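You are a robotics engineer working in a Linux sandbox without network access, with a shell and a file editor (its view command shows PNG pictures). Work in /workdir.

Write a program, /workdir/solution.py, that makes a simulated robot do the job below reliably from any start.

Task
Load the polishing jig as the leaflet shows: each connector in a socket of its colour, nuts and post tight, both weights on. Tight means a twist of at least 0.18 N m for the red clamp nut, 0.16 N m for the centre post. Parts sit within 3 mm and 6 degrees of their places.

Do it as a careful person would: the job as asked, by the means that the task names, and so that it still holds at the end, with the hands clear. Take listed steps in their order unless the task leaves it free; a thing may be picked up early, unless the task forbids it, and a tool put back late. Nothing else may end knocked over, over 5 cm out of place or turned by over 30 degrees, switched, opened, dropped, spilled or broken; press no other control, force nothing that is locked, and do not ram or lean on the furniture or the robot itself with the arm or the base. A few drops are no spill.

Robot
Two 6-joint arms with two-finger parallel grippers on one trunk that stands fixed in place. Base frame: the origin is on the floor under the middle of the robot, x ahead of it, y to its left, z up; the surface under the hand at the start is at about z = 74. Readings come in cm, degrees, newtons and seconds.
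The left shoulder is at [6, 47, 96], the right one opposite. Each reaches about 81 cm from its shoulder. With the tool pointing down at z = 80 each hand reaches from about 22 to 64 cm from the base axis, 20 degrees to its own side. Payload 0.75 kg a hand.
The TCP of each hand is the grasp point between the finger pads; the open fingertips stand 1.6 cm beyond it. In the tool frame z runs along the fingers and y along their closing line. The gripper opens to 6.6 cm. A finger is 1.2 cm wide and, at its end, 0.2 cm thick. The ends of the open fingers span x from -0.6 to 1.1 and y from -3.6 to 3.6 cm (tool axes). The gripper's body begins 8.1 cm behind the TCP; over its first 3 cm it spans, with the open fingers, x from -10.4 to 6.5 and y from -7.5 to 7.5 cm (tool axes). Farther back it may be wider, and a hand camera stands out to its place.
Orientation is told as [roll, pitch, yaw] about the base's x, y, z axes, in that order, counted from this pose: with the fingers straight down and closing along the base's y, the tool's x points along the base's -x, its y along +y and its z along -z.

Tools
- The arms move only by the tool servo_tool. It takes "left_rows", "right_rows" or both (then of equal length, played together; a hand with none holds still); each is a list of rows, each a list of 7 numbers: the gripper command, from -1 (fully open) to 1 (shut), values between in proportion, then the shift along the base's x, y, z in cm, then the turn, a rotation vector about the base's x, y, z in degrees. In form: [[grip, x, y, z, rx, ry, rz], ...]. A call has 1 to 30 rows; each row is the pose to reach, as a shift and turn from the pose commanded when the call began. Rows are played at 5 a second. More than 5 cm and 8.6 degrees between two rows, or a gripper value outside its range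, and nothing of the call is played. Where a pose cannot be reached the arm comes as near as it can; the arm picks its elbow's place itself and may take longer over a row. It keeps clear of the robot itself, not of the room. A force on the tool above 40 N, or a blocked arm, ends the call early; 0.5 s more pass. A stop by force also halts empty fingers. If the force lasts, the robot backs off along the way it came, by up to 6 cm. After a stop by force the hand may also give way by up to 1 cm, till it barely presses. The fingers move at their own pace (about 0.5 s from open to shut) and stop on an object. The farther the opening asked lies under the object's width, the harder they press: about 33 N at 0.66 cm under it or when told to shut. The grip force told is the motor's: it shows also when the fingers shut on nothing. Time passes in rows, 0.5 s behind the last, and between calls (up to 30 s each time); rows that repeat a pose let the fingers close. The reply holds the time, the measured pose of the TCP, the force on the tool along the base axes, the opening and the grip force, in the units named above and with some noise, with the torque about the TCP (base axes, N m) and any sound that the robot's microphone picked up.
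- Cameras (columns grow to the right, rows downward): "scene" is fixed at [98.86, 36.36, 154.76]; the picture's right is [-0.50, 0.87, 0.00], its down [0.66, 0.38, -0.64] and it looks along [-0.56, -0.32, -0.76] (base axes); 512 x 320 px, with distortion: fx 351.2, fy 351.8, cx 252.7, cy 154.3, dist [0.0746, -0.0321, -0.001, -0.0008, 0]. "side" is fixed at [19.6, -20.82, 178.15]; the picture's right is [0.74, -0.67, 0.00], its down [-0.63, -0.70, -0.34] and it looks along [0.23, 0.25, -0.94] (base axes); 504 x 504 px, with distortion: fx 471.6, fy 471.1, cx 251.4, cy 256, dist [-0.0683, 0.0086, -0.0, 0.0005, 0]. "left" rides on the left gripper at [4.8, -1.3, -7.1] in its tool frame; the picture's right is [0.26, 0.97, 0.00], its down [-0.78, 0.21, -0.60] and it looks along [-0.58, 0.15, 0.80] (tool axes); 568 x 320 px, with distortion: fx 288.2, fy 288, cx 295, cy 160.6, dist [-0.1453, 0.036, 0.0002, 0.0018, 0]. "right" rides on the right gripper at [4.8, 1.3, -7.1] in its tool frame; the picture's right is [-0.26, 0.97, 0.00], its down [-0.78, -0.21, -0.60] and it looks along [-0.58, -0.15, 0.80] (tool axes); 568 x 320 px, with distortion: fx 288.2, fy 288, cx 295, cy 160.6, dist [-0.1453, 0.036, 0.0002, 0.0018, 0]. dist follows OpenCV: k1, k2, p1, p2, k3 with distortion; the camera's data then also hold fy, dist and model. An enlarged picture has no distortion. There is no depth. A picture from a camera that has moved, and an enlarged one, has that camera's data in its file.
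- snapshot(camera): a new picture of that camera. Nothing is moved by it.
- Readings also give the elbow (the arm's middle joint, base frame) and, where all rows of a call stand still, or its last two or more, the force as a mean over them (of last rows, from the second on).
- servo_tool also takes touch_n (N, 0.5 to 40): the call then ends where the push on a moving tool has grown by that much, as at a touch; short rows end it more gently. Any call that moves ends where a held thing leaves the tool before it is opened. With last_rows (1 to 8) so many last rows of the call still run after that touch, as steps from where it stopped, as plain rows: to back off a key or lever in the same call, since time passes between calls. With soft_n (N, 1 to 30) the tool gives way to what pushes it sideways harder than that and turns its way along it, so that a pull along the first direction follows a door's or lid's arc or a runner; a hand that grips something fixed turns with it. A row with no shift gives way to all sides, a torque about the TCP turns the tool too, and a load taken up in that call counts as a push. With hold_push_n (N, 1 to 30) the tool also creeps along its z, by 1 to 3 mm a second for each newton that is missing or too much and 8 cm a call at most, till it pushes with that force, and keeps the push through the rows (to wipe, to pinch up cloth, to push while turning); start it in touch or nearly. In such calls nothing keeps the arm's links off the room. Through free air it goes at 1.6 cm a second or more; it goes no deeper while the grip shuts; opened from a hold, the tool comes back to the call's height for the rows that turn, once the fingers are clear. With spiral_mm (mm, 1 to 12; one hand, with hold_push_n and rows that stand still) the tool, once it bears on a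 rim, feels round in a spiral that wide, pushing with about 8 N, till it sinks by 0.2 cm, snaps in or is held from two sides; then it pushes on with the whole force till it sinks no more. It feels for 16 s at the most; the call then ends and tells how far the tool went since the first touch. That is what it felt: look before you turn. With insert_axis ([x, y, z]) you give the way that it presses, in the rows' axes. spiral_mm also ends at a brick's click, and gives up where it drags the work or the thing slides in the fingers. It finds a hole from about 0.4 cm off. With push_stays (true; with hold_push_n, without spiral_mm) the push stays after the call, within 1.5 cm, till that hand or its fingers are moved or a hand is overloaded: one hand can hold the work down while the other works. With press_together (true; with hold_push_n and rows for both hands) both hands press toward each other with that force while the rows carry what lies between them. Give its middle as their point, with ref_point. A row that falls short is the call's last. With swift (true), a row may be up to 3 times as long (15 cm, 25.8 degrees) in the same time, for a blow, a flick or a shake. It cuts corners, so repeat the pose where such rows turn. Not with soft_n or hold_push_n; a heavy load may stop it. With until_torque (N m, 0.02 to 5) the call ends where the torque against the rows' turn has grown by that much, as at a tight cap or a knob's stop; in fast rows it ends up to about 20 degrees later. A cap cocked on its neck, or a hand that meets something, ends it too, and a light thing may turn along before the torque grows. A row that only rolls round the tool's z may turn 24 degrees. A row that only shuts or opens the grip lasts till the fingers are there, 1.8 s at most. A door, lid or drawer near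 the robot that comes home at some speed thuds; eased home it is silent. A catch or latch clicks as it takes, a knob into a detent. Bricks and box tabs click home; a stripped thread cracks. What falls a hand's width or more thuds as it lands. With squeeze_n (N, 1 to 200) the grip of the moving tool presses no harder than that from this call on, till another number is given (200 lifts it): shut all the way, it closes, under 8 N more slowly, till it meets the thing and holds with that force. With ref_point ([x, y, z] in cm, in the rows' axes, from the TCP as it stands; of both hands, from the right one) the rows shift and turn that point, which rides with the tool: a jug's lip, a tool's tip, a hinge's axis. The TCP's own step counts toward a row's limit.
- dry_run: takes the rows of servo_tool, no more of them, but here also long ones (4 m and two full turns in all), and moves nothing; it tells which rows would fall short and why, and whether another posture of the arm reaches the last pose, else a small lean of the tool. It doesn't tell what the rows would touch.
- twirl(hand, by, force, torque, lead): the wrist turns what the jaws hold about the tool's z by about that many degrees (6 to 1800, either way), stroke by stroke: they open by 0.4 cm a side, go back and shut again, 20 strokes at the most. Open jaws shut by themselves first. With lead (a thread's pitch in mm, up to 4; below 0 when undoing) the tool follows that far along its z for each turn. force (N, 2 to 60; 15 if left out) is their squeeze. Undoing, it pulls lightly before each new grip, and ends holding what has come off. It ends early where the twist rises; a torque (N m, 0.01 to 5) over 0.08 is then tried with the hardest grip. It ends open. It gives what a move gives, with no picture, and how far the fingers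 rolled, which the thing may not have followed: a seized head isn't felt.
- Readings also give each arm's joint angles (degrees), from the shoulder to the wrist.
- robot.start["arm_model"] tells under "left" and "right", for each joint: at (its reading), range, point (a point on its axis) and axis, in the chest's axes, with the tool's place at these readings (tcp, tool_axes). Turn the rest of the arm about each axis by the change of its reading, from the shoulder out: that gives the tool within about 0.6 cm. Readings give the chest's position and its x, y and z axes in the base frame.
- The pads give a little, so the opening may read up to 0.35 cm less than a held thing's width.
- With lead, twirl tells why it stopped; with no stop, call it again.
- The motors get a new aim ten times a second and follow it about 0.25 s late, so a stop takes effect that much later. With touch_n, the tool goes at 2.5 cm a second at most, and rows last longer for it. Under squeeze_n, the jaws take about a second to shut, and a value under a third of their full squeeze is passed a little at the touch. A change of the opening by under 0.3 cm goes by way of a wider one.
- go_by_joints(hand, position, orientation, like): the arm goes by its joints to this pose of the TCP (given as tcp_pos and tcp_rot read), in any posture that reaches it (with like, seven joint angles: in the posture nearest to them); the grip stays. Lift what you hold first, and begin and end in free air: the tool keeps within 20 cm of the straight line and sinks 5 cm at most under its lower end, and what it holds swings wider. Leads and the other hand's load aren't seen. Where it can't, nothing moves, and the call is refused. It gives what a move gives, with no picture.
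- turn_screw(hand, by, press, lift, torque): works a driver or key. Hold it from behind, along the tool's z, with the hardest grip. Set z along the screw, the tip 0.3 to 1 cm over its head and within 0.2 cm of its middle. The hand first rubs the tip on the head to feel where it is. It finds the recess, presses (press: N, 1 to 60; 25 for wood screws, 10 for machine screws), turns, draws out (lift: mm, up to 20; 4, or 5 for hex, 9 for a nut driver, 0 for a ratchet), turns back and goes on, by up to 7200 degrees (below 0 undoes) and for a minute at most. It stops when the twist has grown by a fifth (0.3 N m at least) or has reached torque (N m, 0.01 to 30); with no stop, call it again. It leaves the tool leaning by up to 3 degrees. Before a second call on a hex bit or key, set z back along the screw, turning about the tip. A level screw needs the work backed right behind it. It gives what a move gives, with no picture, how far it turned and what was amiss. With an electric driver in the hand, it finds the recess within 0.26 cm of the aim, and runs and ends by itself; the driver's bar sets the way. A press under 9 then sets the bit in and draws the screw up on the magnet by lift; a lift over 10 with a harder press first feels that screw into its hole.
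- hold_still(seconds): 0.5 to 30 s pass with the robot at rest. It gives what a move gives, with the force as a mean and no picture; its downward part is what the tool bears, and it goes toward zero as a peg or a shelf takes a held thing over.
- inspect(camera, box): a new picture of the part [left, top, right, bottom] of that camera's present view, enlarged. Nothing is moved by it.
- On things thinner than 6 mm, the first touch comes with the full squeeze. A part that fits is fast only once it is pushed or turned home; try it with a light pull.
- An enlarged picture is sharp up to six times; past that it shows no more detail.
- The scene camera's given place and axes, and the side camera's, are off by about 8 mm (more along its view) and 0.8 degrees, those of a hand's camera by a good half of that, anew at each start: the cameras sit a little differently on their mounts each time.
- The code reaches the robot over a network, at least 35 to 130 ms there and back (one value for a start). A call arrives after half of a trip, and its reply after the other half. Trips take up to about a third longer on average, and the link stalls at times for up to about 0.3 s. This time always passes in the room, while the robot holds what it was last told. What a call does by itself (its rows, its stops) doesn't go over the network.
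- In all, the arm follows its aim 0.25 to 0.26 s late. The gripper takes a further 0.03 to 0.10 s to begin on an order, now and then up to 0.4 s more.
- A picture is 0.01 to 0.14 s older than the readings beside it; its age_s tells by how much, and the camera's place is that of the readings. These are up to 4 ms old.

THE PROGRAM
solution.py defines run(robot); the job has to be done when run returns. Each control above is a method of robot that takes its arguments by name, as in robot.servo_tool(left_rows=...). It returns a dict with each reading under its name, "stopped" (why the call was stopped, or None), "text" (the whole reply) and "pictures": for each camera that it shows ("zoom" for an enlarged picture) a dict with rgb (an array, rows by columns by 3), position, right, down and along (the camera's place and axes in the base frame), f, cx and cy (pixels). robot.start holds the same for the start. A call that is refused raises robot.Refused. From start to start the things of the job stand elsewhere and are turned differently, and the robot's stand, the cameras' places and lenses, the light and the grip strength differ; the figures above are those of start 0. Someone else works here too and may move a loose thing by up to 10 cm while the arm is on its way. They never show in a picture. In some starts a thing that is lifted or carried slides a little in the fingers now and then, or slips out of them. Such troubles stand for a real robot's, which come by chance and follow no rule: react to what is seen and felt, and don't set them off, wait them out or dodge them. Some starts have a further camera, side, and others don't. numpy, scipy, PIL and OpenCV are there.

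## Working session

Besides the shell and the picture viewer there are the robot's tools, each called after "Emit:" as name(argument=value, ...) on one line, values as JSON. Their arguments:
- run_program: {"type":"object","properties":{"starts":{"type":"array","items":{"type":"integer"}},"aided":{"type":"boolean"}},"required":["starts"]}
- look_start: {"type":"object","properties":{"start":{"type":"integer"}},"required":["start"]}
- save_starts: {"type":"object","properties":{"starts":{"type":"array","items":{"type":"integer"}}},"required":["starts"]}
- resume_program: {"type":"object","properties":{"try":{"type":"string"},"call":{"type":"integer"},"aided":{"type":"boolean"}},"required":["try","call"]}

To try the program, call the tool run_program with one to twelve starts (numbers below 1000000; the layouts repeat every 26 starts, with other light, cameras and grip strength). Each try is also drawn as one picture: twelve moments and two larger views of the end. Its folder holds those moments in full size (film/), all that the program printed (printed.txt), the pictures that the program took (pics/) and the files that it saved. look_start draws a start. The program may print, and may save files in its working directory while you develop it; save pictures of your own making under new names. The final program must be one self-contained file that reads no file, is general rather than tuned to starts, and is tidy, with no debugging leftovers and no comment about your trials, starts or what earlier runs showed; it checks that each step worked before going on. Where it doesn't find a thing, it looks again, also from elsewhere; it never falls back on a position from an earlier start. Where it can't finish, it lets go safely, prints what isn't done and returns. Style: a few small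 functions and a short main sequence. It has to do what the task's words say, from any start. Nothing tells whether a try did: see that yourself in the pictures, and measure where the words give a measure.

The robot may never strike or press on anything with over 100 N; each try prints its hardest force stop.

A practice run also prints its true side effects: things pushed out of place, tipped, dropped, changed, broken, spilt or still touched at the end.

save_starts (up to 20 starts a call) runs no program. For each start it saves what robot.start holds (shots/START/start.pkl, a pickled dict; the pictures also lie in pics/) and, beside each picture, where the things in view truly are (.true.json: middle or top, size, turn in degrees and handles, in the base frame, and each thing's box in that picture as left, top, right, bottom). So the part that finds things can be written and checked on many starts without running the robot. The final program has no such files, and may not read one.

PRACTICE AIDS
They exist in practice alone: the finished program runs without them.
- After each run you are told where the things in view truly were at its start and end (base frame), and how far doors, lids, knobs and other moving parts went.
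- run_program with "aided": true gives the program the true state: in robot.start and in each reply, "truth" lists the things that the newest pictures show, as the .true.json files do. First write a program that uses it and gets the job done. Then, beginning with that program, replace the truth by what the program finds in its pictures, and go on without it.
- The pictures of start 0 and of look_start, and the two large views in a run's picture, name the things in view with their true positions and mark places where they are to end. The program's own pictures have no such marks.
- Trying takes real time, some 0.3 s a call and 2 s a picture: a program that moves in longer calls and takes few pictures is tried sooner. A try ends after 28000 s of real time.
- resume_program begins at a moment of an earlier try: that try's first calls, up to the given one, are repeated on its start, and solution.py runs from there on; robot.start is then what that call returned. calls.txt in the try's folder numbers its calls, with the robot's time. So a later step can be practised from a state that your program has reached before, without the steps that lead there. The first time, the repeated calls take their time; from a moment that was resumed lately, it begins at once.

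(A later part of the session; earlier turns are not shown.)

```bash
cd /workdir && cat src/c_vision.py src/d_arm.py
```

```text
# ---------------------------------------------------------------- pictures

SHADE = 0.5


class View:
    """An undistorted picture with the pose of its camera (x right, y down, z along)."""

    def __init__(self, picture, T=None):
        self.rgb = picture["rgb"].astype(np.float32) / 255
        self.f, self.centre = picture["f"], np.array([picture["cx"], picture["cy"]])
        self.size = np.array(self.rgb.shape[1::-1])
        self.T = camera_pose(picture) if T is None else T
        self.blurs = {}

    def project(self, points):
        local = carry(inv(self.T), points)
        return self.centre + self.f * local[..., :2] / np.maximum(local[..., 2:], 0.1)

    def rays(self, pixels):
        flat = (np.asarray(pixels, float) - self.centre) / self.f
        return np.concatenate([flat, np.ones_like(flat[..., :1])], axis=-1) @ self.T[:3, :3].T

    def on_level(self, pixels, z):
        rays = self.rays(pixels)
        return self.T[:3, 3] + rays * ((z - self.T[2, 3]) / np.minimum(rays[..., 2:], -1e-3))

    def holds(self, pixels, margin=3):
        return ((pixels > margin) & (pixels < self.size - 1 - margin)).all(axis=-1)

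    def colours(self, pixels, blur):
        """Colours at a two-dimensional array of pixels."""
        if blur not in self.blurs:
            self.blurs[blur] = cv2.GaussianBlur(self.rgb, (0, 0), blur)
        return cv2.remap(self.blurs[blur], pixels.astype(np.float32), None, cv2.INTER_LINEAR,
                         borderMode=cv2.BORDER_REPLICATE)


def camera_pose(picture):
    T = pose(picture["position"])
    T[:3, :3] = Rotation.from_matrix(np.c_[picture["right"], picture["down"], picture["along"]]).as_matrix()
    return T


def render(view, things, pixels):
    """Depth, expected colour and index of the thing (-1 for the table) at these pixels."""
    rays, eye = view.rays(pixels), view.T[:3, 3]
    depth, colour, which = np.full(len(rays), np.inf), np.tile(GREEN, (len(rays), 1)), np.full(len(rays), -1)
    for index, thing in enumerate(things):
        shape, T = thing.shape, thing.T
        middle, radius = carry(T, (shape.low + shape.high) / 2), norm(shape.high - shape.low) / 2
        near = np.flatnonzero(norm(np.cross(unit(rays), middle - eye)) < radius)
        if len(near):
            far, plane = shape.cast(carry(inv(T), eye), rays[near] @ T[:3, :3])
            front = far < depth[near]
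            near, plane = near[front], plane[front]
            light = 0.55 + 0.45 * np.clip(shape.planes[plane, :3] @ T[2, :3], -0.4, 1)
            depth[near], colour[near], which[near] = far[front], shape.colours[plane] * light[:, None], index
    return depth, colour, which


class Edges:
    """The edge points of a shape that a view should show, and the step in colour expected across each."""

    def __init__(self, view, shape, T, others, most=500):
        found = shape.contour(carry(inv(T), view.T[:3, 3]))
        world = carry(T, found[:, :3])
        pixels = view.project(world)
        tangent = view.project(world + 0.01 * found[:, 3:6] @ T[:3, :3].T) - pixels
        depth = carry(inv(view.T), world)[:, 2]
        keep = np.flatnonzero(view.holds(pixels) & (depth > 2) & (norm(tangent) * depth / view.f > 0.002))
        if len(keep) > 3 * most:
            keep = keep[np.linspace(0, len(keep) - 1, 3 * most).astype(int)]
        bodies = [Thing(shape, T), *others]
        keep = keep[render(view, bodies, pixels[keep])[0] > depth[keep] - 0.08]
        normal = unit(tangent[keep]) @ [[0, 1], [-1, 0]]
        reach = np.maximum(1.5, 0.05 * view.f / depth[keep])[:, None]
        sides = [render(view, bodies, pixels[keep] + side * reach * normal) for side in (-1, 1)]
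        step = sides[1][1] - sides[0][1]
        drawn = found[keep, 6] > 0
        good = (drawn | ~(norm(step) < 0.04)) & np.all([(s[2] < 1) | (s[0] > depth[keep]) for s in sides], axis=0)
        self.blind = (drawn | np.isnan(step[:, 0]))[good]
        before, after = (np.nan_to_num(side[1][good]) for side in sides)
        self.steps = np.stack([unit(after - before), 0.85 * unit(after - SHADE * before),
                               0.85 * unit(SHADE * after - before)], axis=-1).astype(np.float32)
        self.points, self.normal = found[keep[good], :3], normal[good]

    def jacobian(self, view, T):
        """Pixels of the points, and how far each moves (right, down) for a small step of the pose."""
        world = carry(T, self.points)
        local = carry(inv(view.T), world)
        axes = view.T[:3, :3].T
        by_shift = (axes[:2] - (local[:, :2] / local[:, 2:])[:, :, None] * axes[2]) * (view.f / local[:, 2:, None])
        by_turn = np.radians(np.cross((world - T[:3, 3])[:, None], by_shift))
        return view.project(world), np.concatenate([by_shift, by_turn], axis=2)

    def match(self, steps, some=slice(None)):
        """How well steps in colour (point, sample, channel) agree with the expected ones."""
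        size = np.sqrt(np.einsum("psc,psc->ps", steps, steps)) + 1e-6
        along = np.maximum((steps @ self.steps[some]).max(axis=-1), 0)
        return np.where(self.blind[some, None], 0.7 * size, along * along / size)

    def seek(self, view, pixels, reach):
        """Offset along its normal of the likeliest edge near each point, and how strong that edge is."""
        stride = max(reach / 10, 0.5)
        offsets = np.arange(-12, 13) * stride
        line = pixels[:, None] + offsets[:, None] * self.normal[:, None]
        aside = 1.2 * (self.normal @ [[0, 1], [-1, 0]])[:, None]
        colours = sum(view.colours(line + k * aside, max(0.7, round(stride * 0.7, 1))) for k in (-1, 0, 1)) / 3
        score = self.match(colours[:, 4:] - colours[:, :-4])
        peak = (score[:, 1:-1] >= score[:, :-2]) & (score[:, 1:-1] >= score[:, 2:])
        best = (peak * np.sqrt(score[:, 1:-1]) * np.exp(-0.7 * (offsets[3:-3] / reach) ** 2)).argmax(axis=1)
        a, b, c = (score[np.arange(len(score)), best + k] for k in range(3))
        shift = np.clip(0.5 * (a - c) / np.minimum(a - 2 * b + c, -1e-6), -0.5, 0.5)
        return offsets[best + 3] + shift * stride, b * peak.any(axis=1)


class Fit:
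    """A shape's pose as one view shows it: T, what the edges tell of it (info), and the share found (score)."""

    def __init__(self, view, shape, guess, doubt, others=(), start=None, reaches=(12, 8, 5, 3, 2)):
        self.T, self.info, self.score, self.count = guess if start is None else start, np.zeros((6, 6)), 0.0, 0
        prior = inv(doubt + 1e-8 * np.eye(6))
        for reach in reaches:
            edges = Edges(view, shape, self.T, others)
            if len(edges.points) < 12:
                self.score = 0.0
                return
            pixels, moves = edges.jacobian(view, self.T)
            J = np.einsum("pi,pik->pk", edges.normal, moves)
            offset, strength = edges.seek(view, pixels, reach)
            trust = np.clip(strength / 0.08 - 0.2, 0, 1) * min(1, 60 / len(J)) / (0.15 + reach / 8) ** 2
            step, pull = np.zeros(6), prior @ gap(guess, self.T)
            for width in np.array([1, 0.7, 0.5, 0.35, 0.3, 0.3]) * max(reach, 2.5):
                weight = trust / (1 + ((offset - J @ step) / width) ** 2) ** 2
                self.info = J.T @ (weight[:, None] * J)
                step = np.linalg.solve(self.info + prior, J.T @ (weight * offset) + pull)
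            self.T = nudge(self.T, step)
            close = max(1.2, 0.03 * view.f / norm(self.T[:3, 3] - view.T[:3, 3]))
            self.found = (np.abs(offset - J @ step) < close) & (strength > 0.025)
            self.edges, self.count, self.score = edges, len(J), self.found.mean()
        self.doubt = inv(self.info + prior)


def search(view, shape, guess, doubt, others=(), keep=3):
    """Poses within the doubt about a guess at which the picture looks most like the shape."""
    edges = Edges(view, shape, guess, others, 200)
    if len(edges.points) < 12:
        return []
    some = np.linspace(0, len(edges.points) - 1, 110).astype(int)
    pixels, moves = (a[some] for a in edges.jacobian(view, guess))
    normal = edges.normal[some, None]
    root = np.linalg.cholesky(doubt + 1e-8 * np.eye(6))
    moves = moves @ root
    _, sizes, axes = np.linalg.svd(moves.reshape(-1, 6) / np.sqrt(len(some)), full_matrices=False)
    rng = np.random.default_rng(0)
    tries = np.r_[np.zeros((1, 6)), rng.normal(size=(2500, 6))]
    for width in np.clip(sizes[0] / 4, 2, min(12, max(2, np.ptp(pixels, axis=0).min() / 6))) * np.array([1, .7, .5]):
        at = pixels[:, None] + (moves @ tries.T).transpose(0, 2, 1)
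        sides = [view.colours(at + k * max(width, 1.5) * normal, round(max(width * 0.6, 0.7), 1)) for k in (-1, 1)]
        score = np.sqrt(np.minimum(edges.match(sides[1] - sides[0], some), 0.4)).mean(axis=0)
        best = tries[np.argsort(0.002 * (tries ** 2).sum(axis=1) - score)[:40]]
        scatter = rng.normal(size=(1200, 6)) * np.minimum(0.7 * width / (sizes + 1e-6), 0.6)
        tries = np.r_[best, np.repeat(best, 30, axis=0) + scatter @ axes]
    chosen = []
    for one in best:
        if all(norm((one - other) @ axes.T * sizes) > 6 for other in chosen):
            chosen.append(one)
    return [nudge(guess, root @ one) for one in chosen[:keep]]


def find(view, shape, guess, doubt, others=(), enough=0.85, loose=None):
    """The best fit of a shape within the doubt about a guess; with more doubt (loose) if that fits far better."""
    best = Fit(view, shape, guess, doubt, others)
    if best.score < enough:
        for start in search(view, shape, guess, doubt, others):
            fit = Fit(view, shape, guess, doubt, others, start, (8, 5, 3, 2))
            if fit.score * np.sqrt(fit.count) > best.score * np.sqrt(best.count):
                best = fit
    if loose is not None and best.score < 0.78:
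        wide = find(view, shape, guess, doubt + loose, others)
        if wide.score > best.score + 0.1:
            return wide
    return best


# ---------------------------------------------------------------- the arms

class Trouble(Exception):
    """A step did not work."""


DOWN = np.diag([-1.0, 1, -1, 1])
RANGES = np.array([(-120, 120), (-50, 69.3), (14, 160), (-150, 150), (13, 115), (-168, 168)])
SETS = np.array(list(product((0, 1), repeat=6)))
JITTER = np.array([0.07, 0.17, 0.17, 0.03, 0.03, 0.03])
LEARNING = np.array([0.2, 0.5, 0.3, 0.05, 0.1, 0.05])


class Linkage:
    """An arm's geometry. Its errors are six joint offsets, two link lengths, the tool's pose and the foot's."""

    SIGMAS = np.array([1.0, 1.0, 1.0, 2, 2, 2, 0.2, 0.2, 0.12, 0.12, 0.2, 0.3, 0.7, 0.3, 4, 4, 0.4, 0.5, 0.5, 4])

    def __init__(self, side, errors=np.zeros(20)):
        self.errors, self.offsets = errors, errors[:6]
        self.signs = np.array([side, 1, 1, side, 1, side])
        self.upper, self.fore = np.array([5.955, 0, 30 + errors[6]]), 30 + errors[7]
        self.hand = pose((0, 0, 19.97)) @ pose(errors[8:11], errors[11:14])
        self.foot = pose(errors[14:17] + (6, -47 * side, 96), errors[17:])

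    def frames(self, joints):
        """The forearm's frame at the wrist, and the tool's."""
        q = np.moveaxis((joints + self.offsets) * self.signs, -1, 0)
        elbow = self.foot @ spin(2, q[0]) @ spin(1, q[1]) @ pose(self.upper) @ spin(1, q[2])
        wrist = elbow @ pose((0, 0, self.fore)) @ spin(2, q[3])
        return wrist, wrist @ spin(1, q[4]) @ spin(2, q[5]) @ self.hand

    def tool(self, joints):
        return self.frames(joints)[1]

    def joints(self, tool):
        """Joint angles for tool poses; a pose out of reach gives an elbow angle outside its range."""
        T = inv(self.foot) @ tool @ inv(self.hand)
        x, y, z = np.moveaxis(T[..., :3, 3], -1, 0)
        upper, crank = norm(self.upper), np.arctan2(self.upper[0], self.upper[2])
        bend = np.arccos(np.clip((x * x + y * y + z * z - upper ** 2 - self.fore ** 2) / (2 * upper * self.fore), -1, 1))
        rise = np.arctan2(np.hypot(x, y), z) - np.arctan2(self.fore * np.sin(bend), upper + self.fore * np.cos(bend))
        waist, shoulder, elbow = np.degrees([np.arctan2(y, x), rise - crank, bend + crank])
        M = spin(1, -shoulder - elbow) @ spin(2, -waist) @ T
        wrist = np.degrees([np.arctan2(M[..., 1, 2], M[..., 0, 2]), np.arccos(np.clip(M[..., 2, 2], -1, 1)),
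                            np.arctan2(M[..., 2, 1], -M[..., 2, 0])])
        return np.stack([waist, shoulder, elbow, *wrist], axis=-1) * self.signs - self.offsets

    def room(self, tool):
        """How many degrees the joint nearest to a limit has left at these poses."""
        q = self.joints(tool)
        return np.minimum(q - RANGES[:, 0], RANGES[:, 1] - q).min(axis=-1)


class Arm:
    """One arm: what it is told (aim), what it reads (joints), and where its tool truly is."""

    def __init__(self, robot, name):
        self.robot, self.name, self.side = robot, name, 1 if name == "right" else -1
        self.told, self.true = Linkage(self.side), Linkage(self.side)
        self.palm = palm_shape(self.side)
        self.lags = np.array([[-0.13, -1.95, -0.9, -0.1, -0.27, -0.15], [0.15, -0.25, -0.1, 0.1, -0.03, 0.15]])
        self.heading, self.grip = np.zeros(6, int), -1.0
        self.read(robot.start)
        self.aim = self.joints

    def read(self, reply):
        T = pose(reply[self.name + "_tcp_pos"])
        T[:3, :3] = Rotation.from_euler("xyz", reply[self.name + "_tcp_rot"], degrees=True).as_matrix()
        self.joints, self.opening = self.told.joints(T @ DOWN), reply[self.name + "_opening"]
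        self.reply = reply

    @property
    def tool(self):
        return self.true.tool(self.joints)

    def swing(self, joints):
        """Go by the joints, through free air; afterwards the aim is known for sure."""
        T = self.told.tool(joints)
        angles = Rotation.from_matrix((T @ DOWN)[:3, :3]).as_euler("xyz", degrees=True)
        self.read(self.robot.go_by_joints(hand=self.name, position=T[:3, 3].tolist(), orientation=angles.tolist(),
                                          like=np.insert(joints, 2, 0).tolist()))
        self.aim = joints

    def play(self, aims, **options):
        """Send joint aims as rows, with more rows between any two that lie too far apart. Tells what stopped it."""
        rows = []
        for a, b in zip([self.aim, *aims], aims):
            step = gap(self.told.tool(b), self.told.tool(a))
            count = int(max(norm(step[:3]) / 4.2, norm(step[3:]) / 7.5, np.abs(b - a).max() / 12)) + 1
            rows += list(np.linspace(a, b, count + 1)[1:])
        for first in range(0, len(rows), 30):
            some = np.array(rows[first:first + 30])
            steps = gap(self.told.tool(some), self.told.tool(self.aim))
            self.read(self.robot.servo_tool(**{self.name + "_rows": np.insert(steps, 0, self.grip, 1).tolist()}, **options))
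            self.aim = self.joints if self.reply["stopped"] else some[-1]
            if self.reply["stopped"]:
                return self.reply["stopped"]
        return None

    def lag(self, joints, heading):
        """How far the aim must lead each joint to keep it moving down (0) or up (1) its range."""
        lag = self.lags[heading, range(6)]
        lag[1] -= 0.022 * np.clip(joints[1], 0, 45) * (heading[1] == 0)
        return lag

    def follow(self, path, **options):
        """Move through joint angles, one row each, with the aim leading by what friction holds back."""
        aims, last = [], self.joints
        for joints in path:
            moving = np.abs(joints - last) > 0.1
            self.heading = np.where(moving, joints > last, self.heading)
            last = np.where(moving, joints, last)
            aims.append(np.minimum(joints + self.lag(joints, self.heading), RANGES[:, 1] + 0.6))
        return self.play(aims, **options)

    def trim(self, goal, point, slack, pressing=False):
        """One small move toward a tool pose, by only those joints whose jitter is worth it."""
        here = self.tool @ point
        moves = gap(self.true.tool(self.joints + 0.01 * np.eye(6)) @ point, here).T / 0.01 / slack[:, None]
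        miss = gap(goal @ point, here) / slack
        sets = SETS[SETS[:, 1] >= pressing]
        A = moves * sets[:, None]
        steps = np.linalg.solve(A.transpose(0, 2, 1) @ A + 0.05 * np.eye(6), (miss @ A)[..., None])
        best = (norm((A @ steps)[..., 0] - miss) ** 2 + sets @ (norm(moves.T) * JITTER) ** 2).argmin()
        used, target = sets[best] > 0, self.joints + steps[best, :, 0]
        self.heading = np.where(used, target > self.joints, self.heading)
        lead = self.lag(target, self.heading)
        aim = np.minimum(target + np.where(used, lead, (lead + self.lag(target, 1 - self.heading)) / 2), RANGES[:, 1] + 0.6)
        self.play([aim + (self.aim - aim) * k for k in ((0.3, 0.08, 0) if np.abs(aim - self.aim).max() > 0.8 else (0,))])
        if not pressing:
            self.lags[self.heading, range(6)] += LEARNING * used * np.clip(target - self.joints, -0.4, 0.4)

    def drift(self):
        """How the tool moves for each degree of the shoulder."""
        return gap(self.true.tool(self.joints + 0.1 * np.eye(6)[1]), self.tool)[:3] / 0.1

    def tap(self, depth):
        """Sink by the shoulder alone, which leaves the other joints stuck, so deep or till something is met."""
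        top, least, self.heading[1] = self.tool[2, 3], 0.55, 1
        step = np.eye(6)[1] * 0.15 / -self.drift()[2]
        start = np.where(step > 0, self.joints + self.lag(self.joints, self.heading), self.aim)
        for k in range(1, 14):
            if self.play([start + k * step]):
                raise Trouble("the arm was stopped")
            sunk = top - self.tool[2, 3]
            behind = 0.15 * k - sunk
            least = min(least, behind) if sunk > 0.06 else least
            if sunk > depth or behind > least + 0.22:
                return
```

```bash
cd /workdir && cat src/e_eye.py src/f_plan.py
```

```text
# ---------------------------------------------------------------- looking

class Camera:
    """Takes enlarged pictures of whatever lies around given points."""

    def __init__(self, robot, name):
        self.robot, self.name = robot, name
        first = robot.start["pictures"][name]
        self.lens = np.array([[first["f"], 0, first["cx"]], [0, first.get("fy", first["f"]), first["cy"]], [0, 0, 1]])
        self.dist, self.size = np.array(first.get("dist", np.zeros(5)), float), np.array(first["rgb"].shape[1::-1])
        self.T = camera_pose(first)

    def pixels(self, points, T):
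        local = carry(inv(T), points)
        flat = np.clip(local[:, :2] / np.maximum(local[:, 2:], 0.5), -1.3, 1.3)
        return cv2.projectPoints(np.insert(flat, 2, 1, axis=1), np.zeros(3), np.zeros(3), self.lens, self.dist)[0][:, 0]

    def shows(self, points, T):
        """The share of the points that a picture from the camera pose T would hold."""
        pixels = self.pixels(points, T)
        return ((pixels > 8) & (pixels < self.size - 8)).all(axis=1).mean()

    def take(self, T, points=None, margin=0.0):
        """A picture of the points, with a margin in cm, or of everything."""
        low, high = np.zeros(2), self.size
        if points is not None:
            pixels = self.pixels(points, T)
            border = margin * self.lens[0, 0] / norm(points.mean(axis=0) - T[:3, 3])
            low = np.clip(pixels.min(axis=0) - border, 0, self.size - 40)
            high = np.clip(pixels.max(axis=0) + border, low + 40, self.size)
        return self.robot.inspect(camera=self.name, box=[int(n) for n in (*low, *high)])["pictures"]["zoom"]


class Hand(Arm):
    """An arm with its camera, which teaches it its own errors."""

    def __init__(self, robot, name):
        super().__init__(robot, name)
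        self.camera = Camera(robot, name)
        self.mount = self.told_mount = inv(self.tool) @ self.camera.T
        self.mounts, self.lessons = [self.told_mount], []
        self.doubt = spread(*Linkage.SIGMAS)
        self.held, self.hold = None, np.eye(4)

    def view(self, points=None, margin=0.0):
        """A new picture. The camera's given pose tells the joints of that moment."""
        picture = self.camera.take(self.tool @ self.mount, points, margin)
        self.camera.T = camera_pose(picture)
        self.mounts.append(inv(self.told.tool(self.joints)) @ self.camera.T)
        self.told_mount = nudge(self.told_mount, np.median(gap(np.array(self.mounts), self.told_mount), axis=0))
        self.joints = self.told.joints(self.camera.T @ inv(self.told_mount))
        return View(picture, self.tool @ self.mount)

    def body(self):
        """The fingers, their load and the palm, as things that may hide or hit others."""
        load = [Thing(self.held.shape, self.tool @ self.hold)] if self.held else []
        return [Thing(jaws(round(self.opening, 2)), self.tool), *load, Thing(self.palm, self.tool)]

    def find_mount(self):
        """Where the camera truly sits, from how it sees the open fingers. Tells whether they were found."""
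        shape, tool = jaws(round(self.opening, 2)), self.tool
        view = self.view(carry(tool, shape.edges[:, :3]), 1.5)
        swing = lever(tool[:3, 3] - view.T[:3, 3])
        fit = find(view, shape, self.tool, swing @ spread(0.5, 0.5, 0.6, 0.5, 0.5, 0.5) @ swing.T, enough=1)
        if fit.score > 0.92:
            self.mount = inv(fit.T) @ view.T
        return fit.score > 0.92

    def unsure(self, T):
        """The doubt that the linkage's errors leave about a thing that is seen at T."""
        moved = np.array([Linkage(self.side, self.true.errors + e).tool(self.joints) for e in 0.01 * np.eye(20)])
        slopes = lever(T[:3, 3] - self.tool[:3, 3]) @ gap(moved, self.tool).T / 0.01
        return 2 * slopes @ self.doubt @ slopes.T + spread(0.06, 0.06, 0.06, 0.15, 0.15, 0.15)

    def sight(self, thing, doubt, things, loose=None):
        """Fit a thing, whose pose has that doubt, to a new picture."""
        view = self.view(carry(thing.T, thing.shape.edges[:, :3]), 0.7 + 2.5 * np.sqrt(doubt.diagonal()[:3].max()))
        others = [other for other in things if other not in (thing, self.held)]
        return find(view, thing.shape, thing.T, doubt, self.body()[:-1] + others, loose=loose)

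    def spot(self, thing, doubt, things, loose=None):
        """Correct a thing's pose from a new picture. Tells whether it was there."""
        fit = self.sight(thing, doubt, things, loose)
        if fit.score > 0.55:
            thing.T = fit.T
        return fit.score > 0.55

    def learn(self, fit, jig):
        """Keep this look at the jig as a lesson."""
        trust = inv(fit.doubt + spread(0.02, 0.02, 0.02, 0.05, 0.05, 0.05))
        self.lessons.append((self.camera.T, inv(self.tool) @ fit.T, trust))
        self.refit(jig)

    def refit(self, jig):
        """Fit the linkage's errors to all lessons."""
        cameras, seen, trust = map(np.array, zip(*self.lessons))
        joints, errors = self.told.joints(cameras @ inv(self.told_mount)), self.true.errors
        prior = inv(spread(*Linkage.SIGMAS))
        for turn in range(5):
            misses = np.array([gap(Linkage(self.side, errors + e).tool(joints) @ seen, jig.T)
                               for e in 0.01 * np.eye(21, 20)])
            slopes, miss = (misses[:20] - misses[20]) / 0.01, misses[20]
            weights = trust / (1 + (turn > 1) * np.einsum("ni,nij,nj->n", miss, trust, miss) / 25)[:, None, None]
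            pull = np.einsum("kni,nij->knj", slopes, weights).reshape(20, -1)
            self.doubt = inv(pull @ slopes.reshape(20, -1).T + prior)
            errors = errors - self.doubt @ (pull @ miss.ravel() + prior @ errors)
        self.true = Linkage(self.side, errors)

    def feel(self):
        """Correct how the load sits in the fingers from a picture of it. Tells whether it was seen."""
        part = self.held
        view = self.view(carry(self.tool @ self.hold, part.shape.edges[:, :3]), 0.8)
        part.T = self.tool @ self.hold
        axes = lever(part.T[:3, 3] - carry(self.tool, TIP)) @ np.kron(np.eye(2), self.tool[:3, :3])
        doubt, loose = (axes @ spread(*sigmas) @ axes.T for sigmas in ((0.06, 0.03, 0.06, 1.5, 1.5, 1.5),
                                                                       (0.3, 0.1, 0.3, 3, 8, 4)))
        fit = find(view, part.shape, part.T, doubt, self.body()[:1], 0.6, loose)
        if fit.score > 0.5:
            part.T, self.hold = fit.T, inv(self.tool) @ fit.T
        return fit.score > 0.5


# ---------------------------------------------------------------- choosing grasps

AZIMUTHS, SLANTS = np.arange(0, 360, 15), np.arange(-180, 180, 5)
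BACK = pose((0, 0, -7))
DETOUR = 5


class Grips:
    """The ways to hold a kind of part: from any azimuth about its axis, at any slant to it."""

    def __init__(self, height, depth, widths, alike, lying):
        self.point, self.lying = UP * height, lying
        self.poses = spin(2, AZIMUTHS)[:, None] @ pose(self.point) @ spin(1, -SLANTS) @ DOWN @ pose((-TIP[0], 0, -depth))
        self.widths = np.resize(widths, len(AZIMUTHS)).astype(float)
        self.turns = np.arange(0, 360, alike)


GRIPS = {"bar": Grips(0.45, 1.2, [1.8, *[np.nan] * 5, 5.6, *[np.nan] * 5], 180, 90),
         "nut": Grips(2.55, 0.8, 2.56, 15, 75), "post": Grips(7.3, 0.8, 2.96, 15, 85),
         "weight": Grips(0.7, 0.9, 4.78, 15, 90), **{colour: Grips(3.3, 1.15, 0.53, 180, 90) for colour in PLASTIC}}


def gape(width):
    """The opening with which the fingers go round a part."""
    return round(min(width + 1.3, OPEN), 2)


def clearance(shape, poses, things):
    """How far a shape stays from the things at each of these poses."""
    least, skin, back = np.full(len(poses), 9.0), carry(poses, shape.skin), inv(poses)
    low, high = skin.min(axis=(0, 1)) - 2, skin.max(axis=(0, 1)) + 2
    for thing in things:
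        points = carry(thing.T, thing.shape.skin)
        if (points.min(axis=0) < high).all() and (points.max(axis=0) > low).all():
            least = np.minimum(least, thing.shape.clearance(carry(inv(thing.T), skin)).min(axis=1))
            points = points[((points > low) & (points < high)).all(axis=1)]
            least = np.minimum(least, shape.clearance(carry(back, points)).min(axis=1, initial=9))
    return least


def height_of(shape, poses):
    """How high a shape's lowest point lies above the table."""
    return (poses[..., 2, :3] @ shape.skin.T).min(axis=-1) + poses[..., 2, 3] - TABLE


def tools_for(part, T):
    """The tool's pose for every grasp on a part at T, with the fingertips kept off what it rests on."""
    tools = T @ GRIPS[part.kind].poses
    tips = carry(tools, TIP + [(-0.51, 0, 0), (0.51, 0, 0)])[..., 2].min(axis=-1) - TABLE
    tools[..., 2, 3] += np.clip(height_of(part.shape, T) + 0.17 - tips, 0, 0.9)
    return tools


def grasp_costs(hand, part, T, others):
    """How awkward each grasp on a part at T is for a hand: infinite where it cannot be done."""
    tools, widths = tools_for(part, T), GRIPS[part.kind].widths
    costs = np.full(tools.shape[:2], np.inf)
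    for width in np.unique(widths[widths > 0]):
        able = (tools[..., 2, 2] < -0.2) & (np.abs(tools[..., 2, 1]) < 0.2) & (widths == width)[:, None]
        able[able] = hand.true.room(tools[able]) > 1
        if able.any():
            some, fingers = tools[able], jaws(gape(width))
            room = np.min([hand.true.room(poses) for poses in (some, raised(some, 4), some @ BACK)], axis=0)
            palm = np.minimum(clearance(hand.palm, some, others), height_of(hand.palm, some))
            free = np.minimum(clearance(fingers, some, others), (palm - 0.4) / 3)
            cost = 3 * np.exp(-room / 7) + 5 * np.exp(-free / 0.17) + (1 + some[:, 2, 2]) * 3 + (width > 5)
            costs[able] = np.where((room > 0.5) & (free > 0.05) & (height_of(fingers, some) > 0.05), cost, np.inf)
    return costs + (np.abs(SLANTS - 50) > 45)


def placings(hands, part, T, others, turns):
    """The poses of a part at T, turned about its axis, with the costs [pose, hand, azimuth, slant] of holding it."""
    costs = np.array([grasp_costs(hand, part, T, others) for hand in hands], np.float32)
    return T @ spin(2, turns), np.array([np.roll(costs, -turn // 15, axis=1) for turn in turns])


def free_spots(others, count):
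    """Roomy places on the table that both hands reach well."""
    spots = np.array(list(product(np.arange(28, 52, 1.5), np.arange(-30, 30, 1.5), [TABLE])))
    taken = cKDTree(np.concatenate([carry(thing.T, thing.shape.skin)[:, :2] for thing in others]))
    room = np.minimum(taken.query(spots[:, :2])[0], 7)
    room[np.any([t.shape.clearance(carry(inv(t.T), spots + 0.3 * UP)) < 0 for t in others], axis=0)] = 0
    chosen = []
    for k in np.argsort(0.4 * np.abs(spots[:, 1]) + 0.6 * np.abs(spots[:, 0] - 35) - 2.5 * room):
        if room[k] > 3 and len(chosen) < count and all(norm(spots[k] - other) > 7 for other in chosen):
            chosen.append(spots[k])
    return chosen


def resting(part, spot, heading, tilt):
    """The pose of a part that touches the table at that tilt, with its grip over the spot."""
    T = pose(spot) @ spin(2, heading) @ spin(1, tilt) @ pose(-GRIPS[part.kind].point)
    return raised(T, -height_of(part.shape, T))


def stopovers(hands, part, others):
    """Poses in which to set a part down on the table, the costs of doing so, and those of taking it up again."""
    lying, tilt = GRIPS[part.kind].lying, tilt_of(part.T)
    ways = [(spot, 0, 0, 0) for spot in free_spots(others, 5)]
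    if tilt > 45 and part.kind not in ("bar", "weight"):
        ways += [(spot, heading, lying + 28 * (tilt > 120), lying)
                 for spot, *_ in ways[:3] for heading in range(0, 360, 30)]
    found = []
    for spot, heading, let_go, rest in ways:
        poses, put = placings(hands, part, resting(part, spot, heading, let_go), others, AZIMUTHS)
        take = put if rest == let_go else placings(hands, part, resting(part, spot, heading, rest), others, AZIMUTHS)[1]
        found.append((poses, put, take))
    return [np.concatenate(column) for column in zip(*found)]


def plan(hands, part, seat, others):
    """The next leg of a part's way to its seat: hand, azimuth and slant of the grasp, and where the leg ends."""
    picks = placings(hands, part, part.T, others, np.zeros(1, int))[1][0]
    ends, costs = placings(hands, part, seat, others, GRIPS[part.kind].turns)
    if (picks + costs).min() > DETOUR + 2:
        poses, put, take = stopovers(hands, part, others)
        direct, ends = costs, np.r_[ends, poses]
        for _ in range(3):
            onward = (take + costs.min(axis=0)).min(axis=(1, 2, 3), keepdims=True)
            costs = np.r_[direct, put + onward + DETOUR]
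    total = picks + costs
    if not np.isfinite(total.min()):
        raise Trouble("no way to reach it")
    end, hand, azimuth, slant = np.unravel_index(total.argmin(), total.shape)
    return hands[hand], (azimuth, slant), ends[end]
```

```bash
cd /workdir && cat src/g_move.py src/h_survey.py
```

```text
# ---------------------------------------------------------------- moving

FINE = np.array([0.05, 0.05, 0.15, 1.2, 1.2, 1.5])
ROUTES = sorted(product((0, 2, 4, 7, 10, 14, 19), (0, 12, 25, 40)), key=lambda route: route[0] + 0.3 * route[1])


def eased(count):
    s = np.linspace(0, 1, count + 1)[1:]
    return s * s * (3 - 2 * s)


def ramp(start, end, pace):
    return start + np.outer(eased(int(np.abs(end - start).max() / pace) + 2), end - start)


def leeway(hand, joints, things):
    """How far the hand and its load stay from everything along a path of joint angles."""
    tools = hand.true.tool(joints)
    others = [thing for thing in things if thing is not hand.held]
    bodies = [(piece.shape, tools @ inv(hand.tool) @ piece.T) for piece in hand.body()]
    return min(np.minimum(clearance(shape, poses, others), height_of(shape, poses)).min() - 0.5 * (shape is hand.palm)
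               for shape, poses in bodies)


def travel(hand, goal, things):
    """Go through free air to a tool pose, lifted and drawn in as far as the things on the way ask."""
    start, end, found = hand.joints, hand.true.joints(goal), []
    if np.abs(end - start).max() < 1:
        return
    need = min(1.5, leeway(hand, np.array([start, end]), things) + 0.5)
    for lift, draw in ROUTES:
        up, back = np.array([0, -lift, 0, 0, 0, 0]), np.array([0, -0.6, 1, 0, 0, 0]) * draw
        stops = [start, start + up, start + up + back, end + up + back, end + up, end]
        legs = [ramp(a, b, 4) for a, b in zip(stops, stops[1:]) if np.abs(b - a).max() > 0]
        found.append((leeway(hand, np.concatenate(legs[1:-1] if lift else legs), things), legs))
        if found[-1][0] >= need:
            break
    free, legs = max(found, key=lambda route: route[0])
    if free < 0:
        raise Trouble("the way is blocked")
    if hand.follow(np.concatenate(legs)):
        raise Trouble("the arm was stopped")


def glide(hand, goal, pace=1.0):
    """Go straight to a tool pose, so many cm a row."""
    start = hand.tool
    step = gap(goal, start)
    path = np.array([nudge(start, s * step) for s in eased(int(max(norm(step[:3]) / pace, norm(step[3:]) / 4)) + 2)])
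    if hand.follow(hand.true.joints(path)):
        raise Trouble("the arm was stopped")


def settle(hand, goal, point, slack=FINE):
    """Trim till a point that rides with the tool is where the goal puts it."""
    for _ in range(6):
        if norm(gap(hand.tool @ point, goal @ point) / slack) < 1.6:
            break
        hand.trim(goal, point, slack)


def set_jaws(hand, opening, **options):
    hand.grip = float(np.clip(1 - 2 * opening / OPEN, -1, 1))
    hand.play([hand.aim] * 2, **options)


def parking(hand):
    return pose((34, -46 * hand.side, 102)) @ DOWN


def outlook(hand, target, things, turn, slant, far, roll=0, floor=TABLE):
    """A free pose in reach from which the camera sees a target, so many degrees round from the shoulder's side."""
    outward = unit((target - hand.true.foot[:3, 3]) * (1, 1, 0))
    T = spin(2, heading_of(outward) + turn) @ spin(1, -slant) @ DOWN @ spin(2, roll)
    T[:3, 3] = target - carry(T @ hand.mount, (0, -0.2 * far, far))
    T[2, 3] = max(T[2, 3], floor)
    for _ in range(25):
        if hand.true.room(T) < 3:
            T = pose(-outward) @ T
        elif leeway(hand, hand.true.joints(T[None]), things) < 2:
            T = raised(T, 1)
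        else:
            return T
    return None


# ---------------------------------------------------------------- finding things on the table

LOOKOUTS = [(25, 20, 30), (40, 10, -30), (30, 45, 75), (45, 25, -15), (25, 55, 75), (40, 30, -30), (25, 5, -15)]
AROUND = range(0, 360, 60)

# What gives a thing away: its kind, a patch's tint, length and width, the height on the thing's axis where
# the patch's middle lies, and the tilts and headings (from the patch's long side) at which it may rest.
SIGNS = [("jig", "white", (9.5, 16), (8, 15), 0, [(0, 0)]),
         ("rack", "white", (11, 15), (7.5, 11), 0.6, [(0, 0)]),
         ("nut rest", "white", (15, 18.5), (4, 7), 0.6, [(0, 0)]),
         ("post rest", "white", (4.3, 6.3), (4, 6), 0.6, [(0, 0)]),
         ("weight", "gold", (3.9, 6), (3.3, 5.5), 1.2, [(0, 0)]),
         ("nut", "red", (1.9, 5.5), (1.3, 3.6), 2, [(0, 0), (180, 0), *product([75], AROUND)]),
         ("bar", "black", (4.5, 7.5), (0.8, 3.4), 0.4, [(0, 0)]),
         ("post", "white", (2, 4.2), (1.7, 3.6), 7.7, [(0, 0)]),
         ("post", "odd", (7, 14), (0.8, 4), 5.8, [(85, 0), (85, 180)]),
         *[(colour, "gold" if colour == "beige" else colour, (0.7, 3.8), (0.5, 1.8), 1.3, [(0, 0), (0, 45), (0, 90), (0, 135), (90, 0), (90, 180)])
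           for colour in PLASTIC]]


def tints(rgb):
    """Masks of a picture's colours, with the green mat as the measure of brightness."""
    hue, saturation, value = cv2.split(cv2.cvtColor(cv2.GaussianBlur(rgb, (0, 0), 0.7), cv2.COLOR_RGB2HSV))
    green = (np.abs(hue - 150) < 17) & (saturation > 0.35) & (value > 0.15)
    value = value / (np.median(value[green]) if green.mean() > 0.02 else 0.55)
    vivid = (saturation > 0.42) & (value > 0.3)
    return {"red": vivid & (np.abs(hue - 180) > 160), "blue": vivid & (np.abs(hue - 232) < 22),
            "teal": vivid & (np.abs(hue - 186) < 17), "black": (value < 0.55) & (saturation * value < 0.17),
            "gold": (np.abs(hue - 45) < 20) & (saturation > 0.25) & (value > 0.55),
            "white": (saturation < 0.27) & (value > 0.85), "odd": ~green | (np.abs(value - 1) > 0.25)}


def disc(radius):
    return cv2.getStructuringElement(cv2.MORPH_ELLIPSE, (2 * radius + 1,) * 2)


def grown(mask, radius):
    return cv2.dilate(mask.astype(np.uint8), disc(radius)) > 0


class Overview:
    """A wide picture in which the known things are set apart from the new."""

    def __init__(self, hand):
        self.hand, self.view = hand, hand.view()
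        self.tints = tints(self.view.rgb)
        self.grid = np.dstack(np.meshgrid(*map(np.arange, self.view.size)))
        self.hidden = grown(self.expect(hand.body()[:1])[1], 6)
        self.hidden[[0, -1]] = self.hidden[:, [0, -1]] = True

    def expect(self, things):
        """The picture that these things would give, and where they would be in it."""
        coarse = self.grid[::2, ::2]
        _, colour, which = render(self.view, things, coarse.reshape(-1, 2) + 0.5)
        layers = np.c_[colour, which >= 0].astype(np.float32).reshape(*coarse.shape[:2], 4)
        layers = cv2.resize(layers, self.view.size.tolist(), interpolation=cv2.INTER_NEAREST)
        return layers[..., :3], layers[..., 3] > 0

    def explain(self, things):
        """Keep, of each tint, what the known things do not account for."""
        colour, _ = self.expect(things)
        anything = np.isnan(colour[..., 0]) | self.expect([t for t in things if t.kind in ("leaflet", "stand")])[1]
        known = tints(np.nan_to_num(colour))
        self.new = {tint: mask & ~grown(known[tint] | anything, 4) for tint, mask in self.tints.items()}

    def patches(self, tint, level, smooth):
        """Whole patches of a tint as they would lie at a level: outline, pose of the middle, length and width."""
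        filled = np.zeros(self.hidden.shape, np.uint8)
        outlines = lambda mask: cv2.findContours(mask, cv2.RETR_EXTERNAL, cv2.CHAIN_APPROX_NONE)[0]
        cv2.drawContours(filled, outlines((self.new[tint] & ~self.hidden).astype(np.uint8)), -1, 1, -1)
        rim = grown(self.hidden, 1)
        for outline in outlines(cv2.morphologyEx(filled, cv2.MORPH_OPEN, disc(smooth))):
            pixels = outline[:, 0]
            (x, y), (a, b), angle = cv2.minAreaRect(self.view.on_level(pixels, level)[:, :2].astype(np.float32))
            if 21 < x < 82 and abs(y) < 58 and rim[pixels[:, 1], pixels[:, 0]].mean() < 0.12:
                yield outline, pose((x, y, level)) @ spin(2, angle + 90 * (b > a)), max(a, b), min(a, b)

    def leaflets(self):
        """Poses of the leaflet, from the lower edge of a large white patch and either end of it."""
        table = self.view.on_level(self.grid, TABLE)
        sheet = self.new["white"] & ~self.hidden & (table[..., 0] < 85) & (np.abs(table[..., 1]) < 45)
        for outline in cv2.findContours(sheet.astype(np.uint8), cv2.RETR_EXTERNAL, cv2.CHAIN_APPROX_NONE)[0]:
            points = table[outline[:, 0, 1], outline[:, 0, 0], :2].astype(np.float32)
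            if cv2.contourArea(points) > 170:
                corners = cv2.approxPolyDP(cv2.convexHull(points), 0.7, True)[:, 0]
                sides = [(a, b) for a, b in zip(corners, np.roll(corners, -1, axis=0)) if a[1] - b[1] > 10]
                if sides:
                    a, b = min(sides, key=lambda side: abs(side[0][0] - side[1][0]) / (side[0][1] - side[1][1]))
                    turn = spin(2, heading_of(a - b) - 90)
                    yield [pose((*end, TABLE)) @ turn @ pose((0, y, 0)) for end, y in ((a, -21), (b, 21))]

    def guesses(self, kind):
        """For each patch that might be a thing of that kind, the poses it could have."""
        if kind == "leaflet":
            yield from self.leaflets()
        for _, tint, lengths, widths, height, rests in (sign for sign in SIGNS if sign[0] == kind):
            marks = [spin(2, heading) @ spin(1, tilt) @ pose(-UP * height) for tilt, heading in rests]
            levels = [-height_of(SHAPES[kind], mark) for mark in marks]
            for outline, T, length, width in self.patches(tint, levels[0], 4 if tint == "white" else 1):
                if lengths[0] < length < lengths[1] and widths[0] < width < widths[1]:
                    if kind == "jig":
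                        T = self.toward_blue(outline, T)
                    if T is not None:
                        yield [self.slid(T, level - levels[0]) @ mark for mark, level in zip(marks, levels)]

    def toward_blue(self, outline, T):
        """The pose of the jig's plate with this outline, turned to its blue sockets."""
        inside = cv2.fillConvexPoly(np.zeros(self.hidden.shape, np.uint8), cv2.convexHull(outline), 1)
        blue = self.view.on_level(self.grid[self.tints["blue"] & grown(inside, 4)], PLATE_TOP + 0.8)
        if len(blue) < 20 or self.tints["black"][grown(inside, 6) & (inside == 0)].mean() < 0.4:
            return None
        (x, y), _ = cv2.minEnclosingCircle(self.view.on_level(outline[:, 0], PLATE_TOP)[:, :2].astype(np.float32))
        return pose((x, y, PLATE_TOP)) @ spin(2, heading_of((blue.min(axis=0) + blue.max(axis=0)) / 2 - (x, y, 0)))

    def slid(self, T, height):
        """T moved along the line of sight till it is so much higher."""
        ray = self.view.T[:3, 3] - T[:3, 3]
        return pose(ray * height / ray[2]) @ T

    def rested(self, shape, T, things):
        """T moved along the line of sight till the shape rests on the table or on what lies there."""
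        T = self.slid(T, -height_of(shape, T))
        poses = np.array([self.slid(T, height) for height in np.arange(0, 3.5, 0.1)])
        points = carry(poses, shape.skin)
        free = np.all([thing.shape.clearance(carry(inv(thing.T), points)).min(axis=1) > -0.09
                       for thing in things if thing.kind in ("jig", "rack", "nut rest", "post rest")] + [poses[:, 3, 3]], axis=0)
        return poses[free.argmax()]

    def identify(self, kind, guesses, things):
        """The fit of a thing of that kind to a close picture, if one of the guesses leads to a good one."""
        hand, shape, loose = self.hand, SHAPES[kind], kind in GRIPS
        guesses = [self.rested(shape, T, things) if loose else T for T in guesses]
        view = hand.view(np.concatenate([carry(T, shape.edges[:, :3]) for T in guesses]), 1.2)
        unsure = hand.unsure(guesses[0]).diagonal()
        ray = gap(self.slid(guesses[0], 1), guesses[0])
        doubt = spread(0.35, 0.35, 0.02, 0, 0, 5) + np.outer(ray, ray) * (unsure[2] + 0.04) + np.diag(unsure * (0, 0, 0, 1, 1, 0))
        others = hand.body()[:1] + things
        fits = [find(view, shape, T, doubt, others, loose=spread(0.2, 0.2, 0, 12, 12, 15) if loose else None) for T in guesses]
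        fit = max(fits, key=lambda fit: fit.score * fit.count ** 0.25)
        if fit.score < 0.68 or fit.count < 60:
            return None
        if loose:
            fit.T = self.rested(shape, fit.T, things)
        return fit


def connectors_in(rack, hand, things):
    """The connectors that stand in a rack, each known by the colour that shows where its body should be."""
    view = hand.view(carry(rack.T, rack.shape.skin), 3)
    masks, found = tints(view.rgb), []
    dummies = [Thing(SHAPES["blue"], rack.T @ holder) for holder in HOLDERS]
    pixels = np.dstack(np.meshgrid(*(np.arange(0, n, 2) for n in view.size))).reshape(-1, 2)
    _, colour, which = render(view, [*dummies, rack, *hand.body()[:1]], pixels)
    for k, dummy in enumerate(dummies):
        x, y = pixels[(which == k) & ~np.isnan(colour[:, 0])].T
        shares = {name: masks["gold" if name == "beige" else name][y, x].sum() for name in PLASTIC}
        name = max(shares, key=shares.get)
        if shares[name] > 0.2 * len(x):
            found.append(Thing(SHAPES[name], dummy.T, name, rack))
    return found


def lookouts(hand, things):
    """Take a hand from one high place to the next, and give the overview from each."""
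    set_jaws(hand, OPEN)
    for x, y, heading in LOOKOUTS:
        travel(hand, pose((x, -y * hand.side, 106)) @ spin(2, heading * hand.side) @ DOWN, things)
        overview = Overview(hand)
        overview.explain(things)
        yield overview


def survey(hands, things, wanted):
    """Look over the table till it holds the wanted number of things of each kind. Tells the kinds still missing."""
    missing = lambda: [kind for kind in wanted if sum(thing.kind == kind for thing in things) < wanted[kind]]
    for hand in hands:
        for overview in lookouts(hand, things) if missing() else ():
            for kind in wanted:
                for guesses in list(overview.guesses(kind)) if kind in missing() else ():
                    fit = overview.identify(kind, guesses, things) if kind in missing() else None
                    if fit and all(norm(gap(fit.T, other.T)[:3]) > 1.5 for other in things if other.kind == kind):
                        things.append(Thing(SHAPES[kind], fit.T, kind))
                        if kind == "rack":
                            things += connectors_in(things[-1], hand, things)
                        overview.explain(things)
            if not missing():
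                break
        travel(hand, parking(hand), things)
    return missing()


# ---------------------------------------------------------------- teaching the arms their errors

HIGH_LOOKS = [(0, 15, 30, 0), (-45, 15, 30, 0), (0, 15, 28, -35), (0, 15, 28, 35), (45, 20, 30, 0)]
LOW_LOOKS = [(0, 25, 19, 0), (-50, 25, 19, 0), (-25, 15, 18, -30), (25, 15, 18, 30), (55, 25, 19, 0), (20, 45, 19, 0)]


def study(hand, jig, things, looks, floor):
    """Look at the jig from several sides, learning from each look."""
    for turn, slant, far, roll in looks:
        goal = outlook(hand, jig.T[:3, 3], things, turn * hand.side, slant, far, roll, floor)
        if goal is not None:
            travel(hand, goal, things)
            fit = hand.sight(jig, hand.unsure(jig.T), things, spread(0.5, 0.5, 0.5, 1, 1, 1))
            if fit.score > 0.75 and fit.count > 200:
                hand.learn(fit, jig)
    travel(hand, parking(hand), things)


def first_sight(hand):
    """Find the camera's mount, and then the jig as the untaught arm sees it."""
    mounted = False
    for overview in lookouts(hand, [STAND]):
        if not mounted and hand.find_mount():
            mounted, overview = True, Overview(hand)
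            overview.explain([STAND])
        for guesses in overview.guesses("jig") if mounted else ():
            fit = overview.identify("jig", guesses, [])
            if fit and fit.score > 0.8:
                return fit
    raise Trouble("the jig was not found")


def find_jig(hands):
    """Find the jig and teach both arms on it, so that they agree on where things are."""
    jig = None
    for hand in hands:
        fit = first_sight(hand)
        jig = jig or Thing(SHAPES["jig"], pose((*fit.T[:2, 3], PLATE_TOP)) @ spin(2, heading_of(fit.T[:, 0])), "jig")
        hand.learn(fit, jig)
        study(hand, jig, [STAND, jig], HIGH_LOOKS, TABLE + 17)
        if len(hand.lessons) < 4:
            raise Trouble("the jig was not seen well")
        if hand is hands[0]:
            x, y, _, _, _, turn = hand.true.errors[14:]
            jig.T = hand.told.foot @ spin(2, -turn) @ pose((-x, -y, 0)) @ inv(hand.told.foot) @ jig.T
            hand.refit(jig)
    return jig
```

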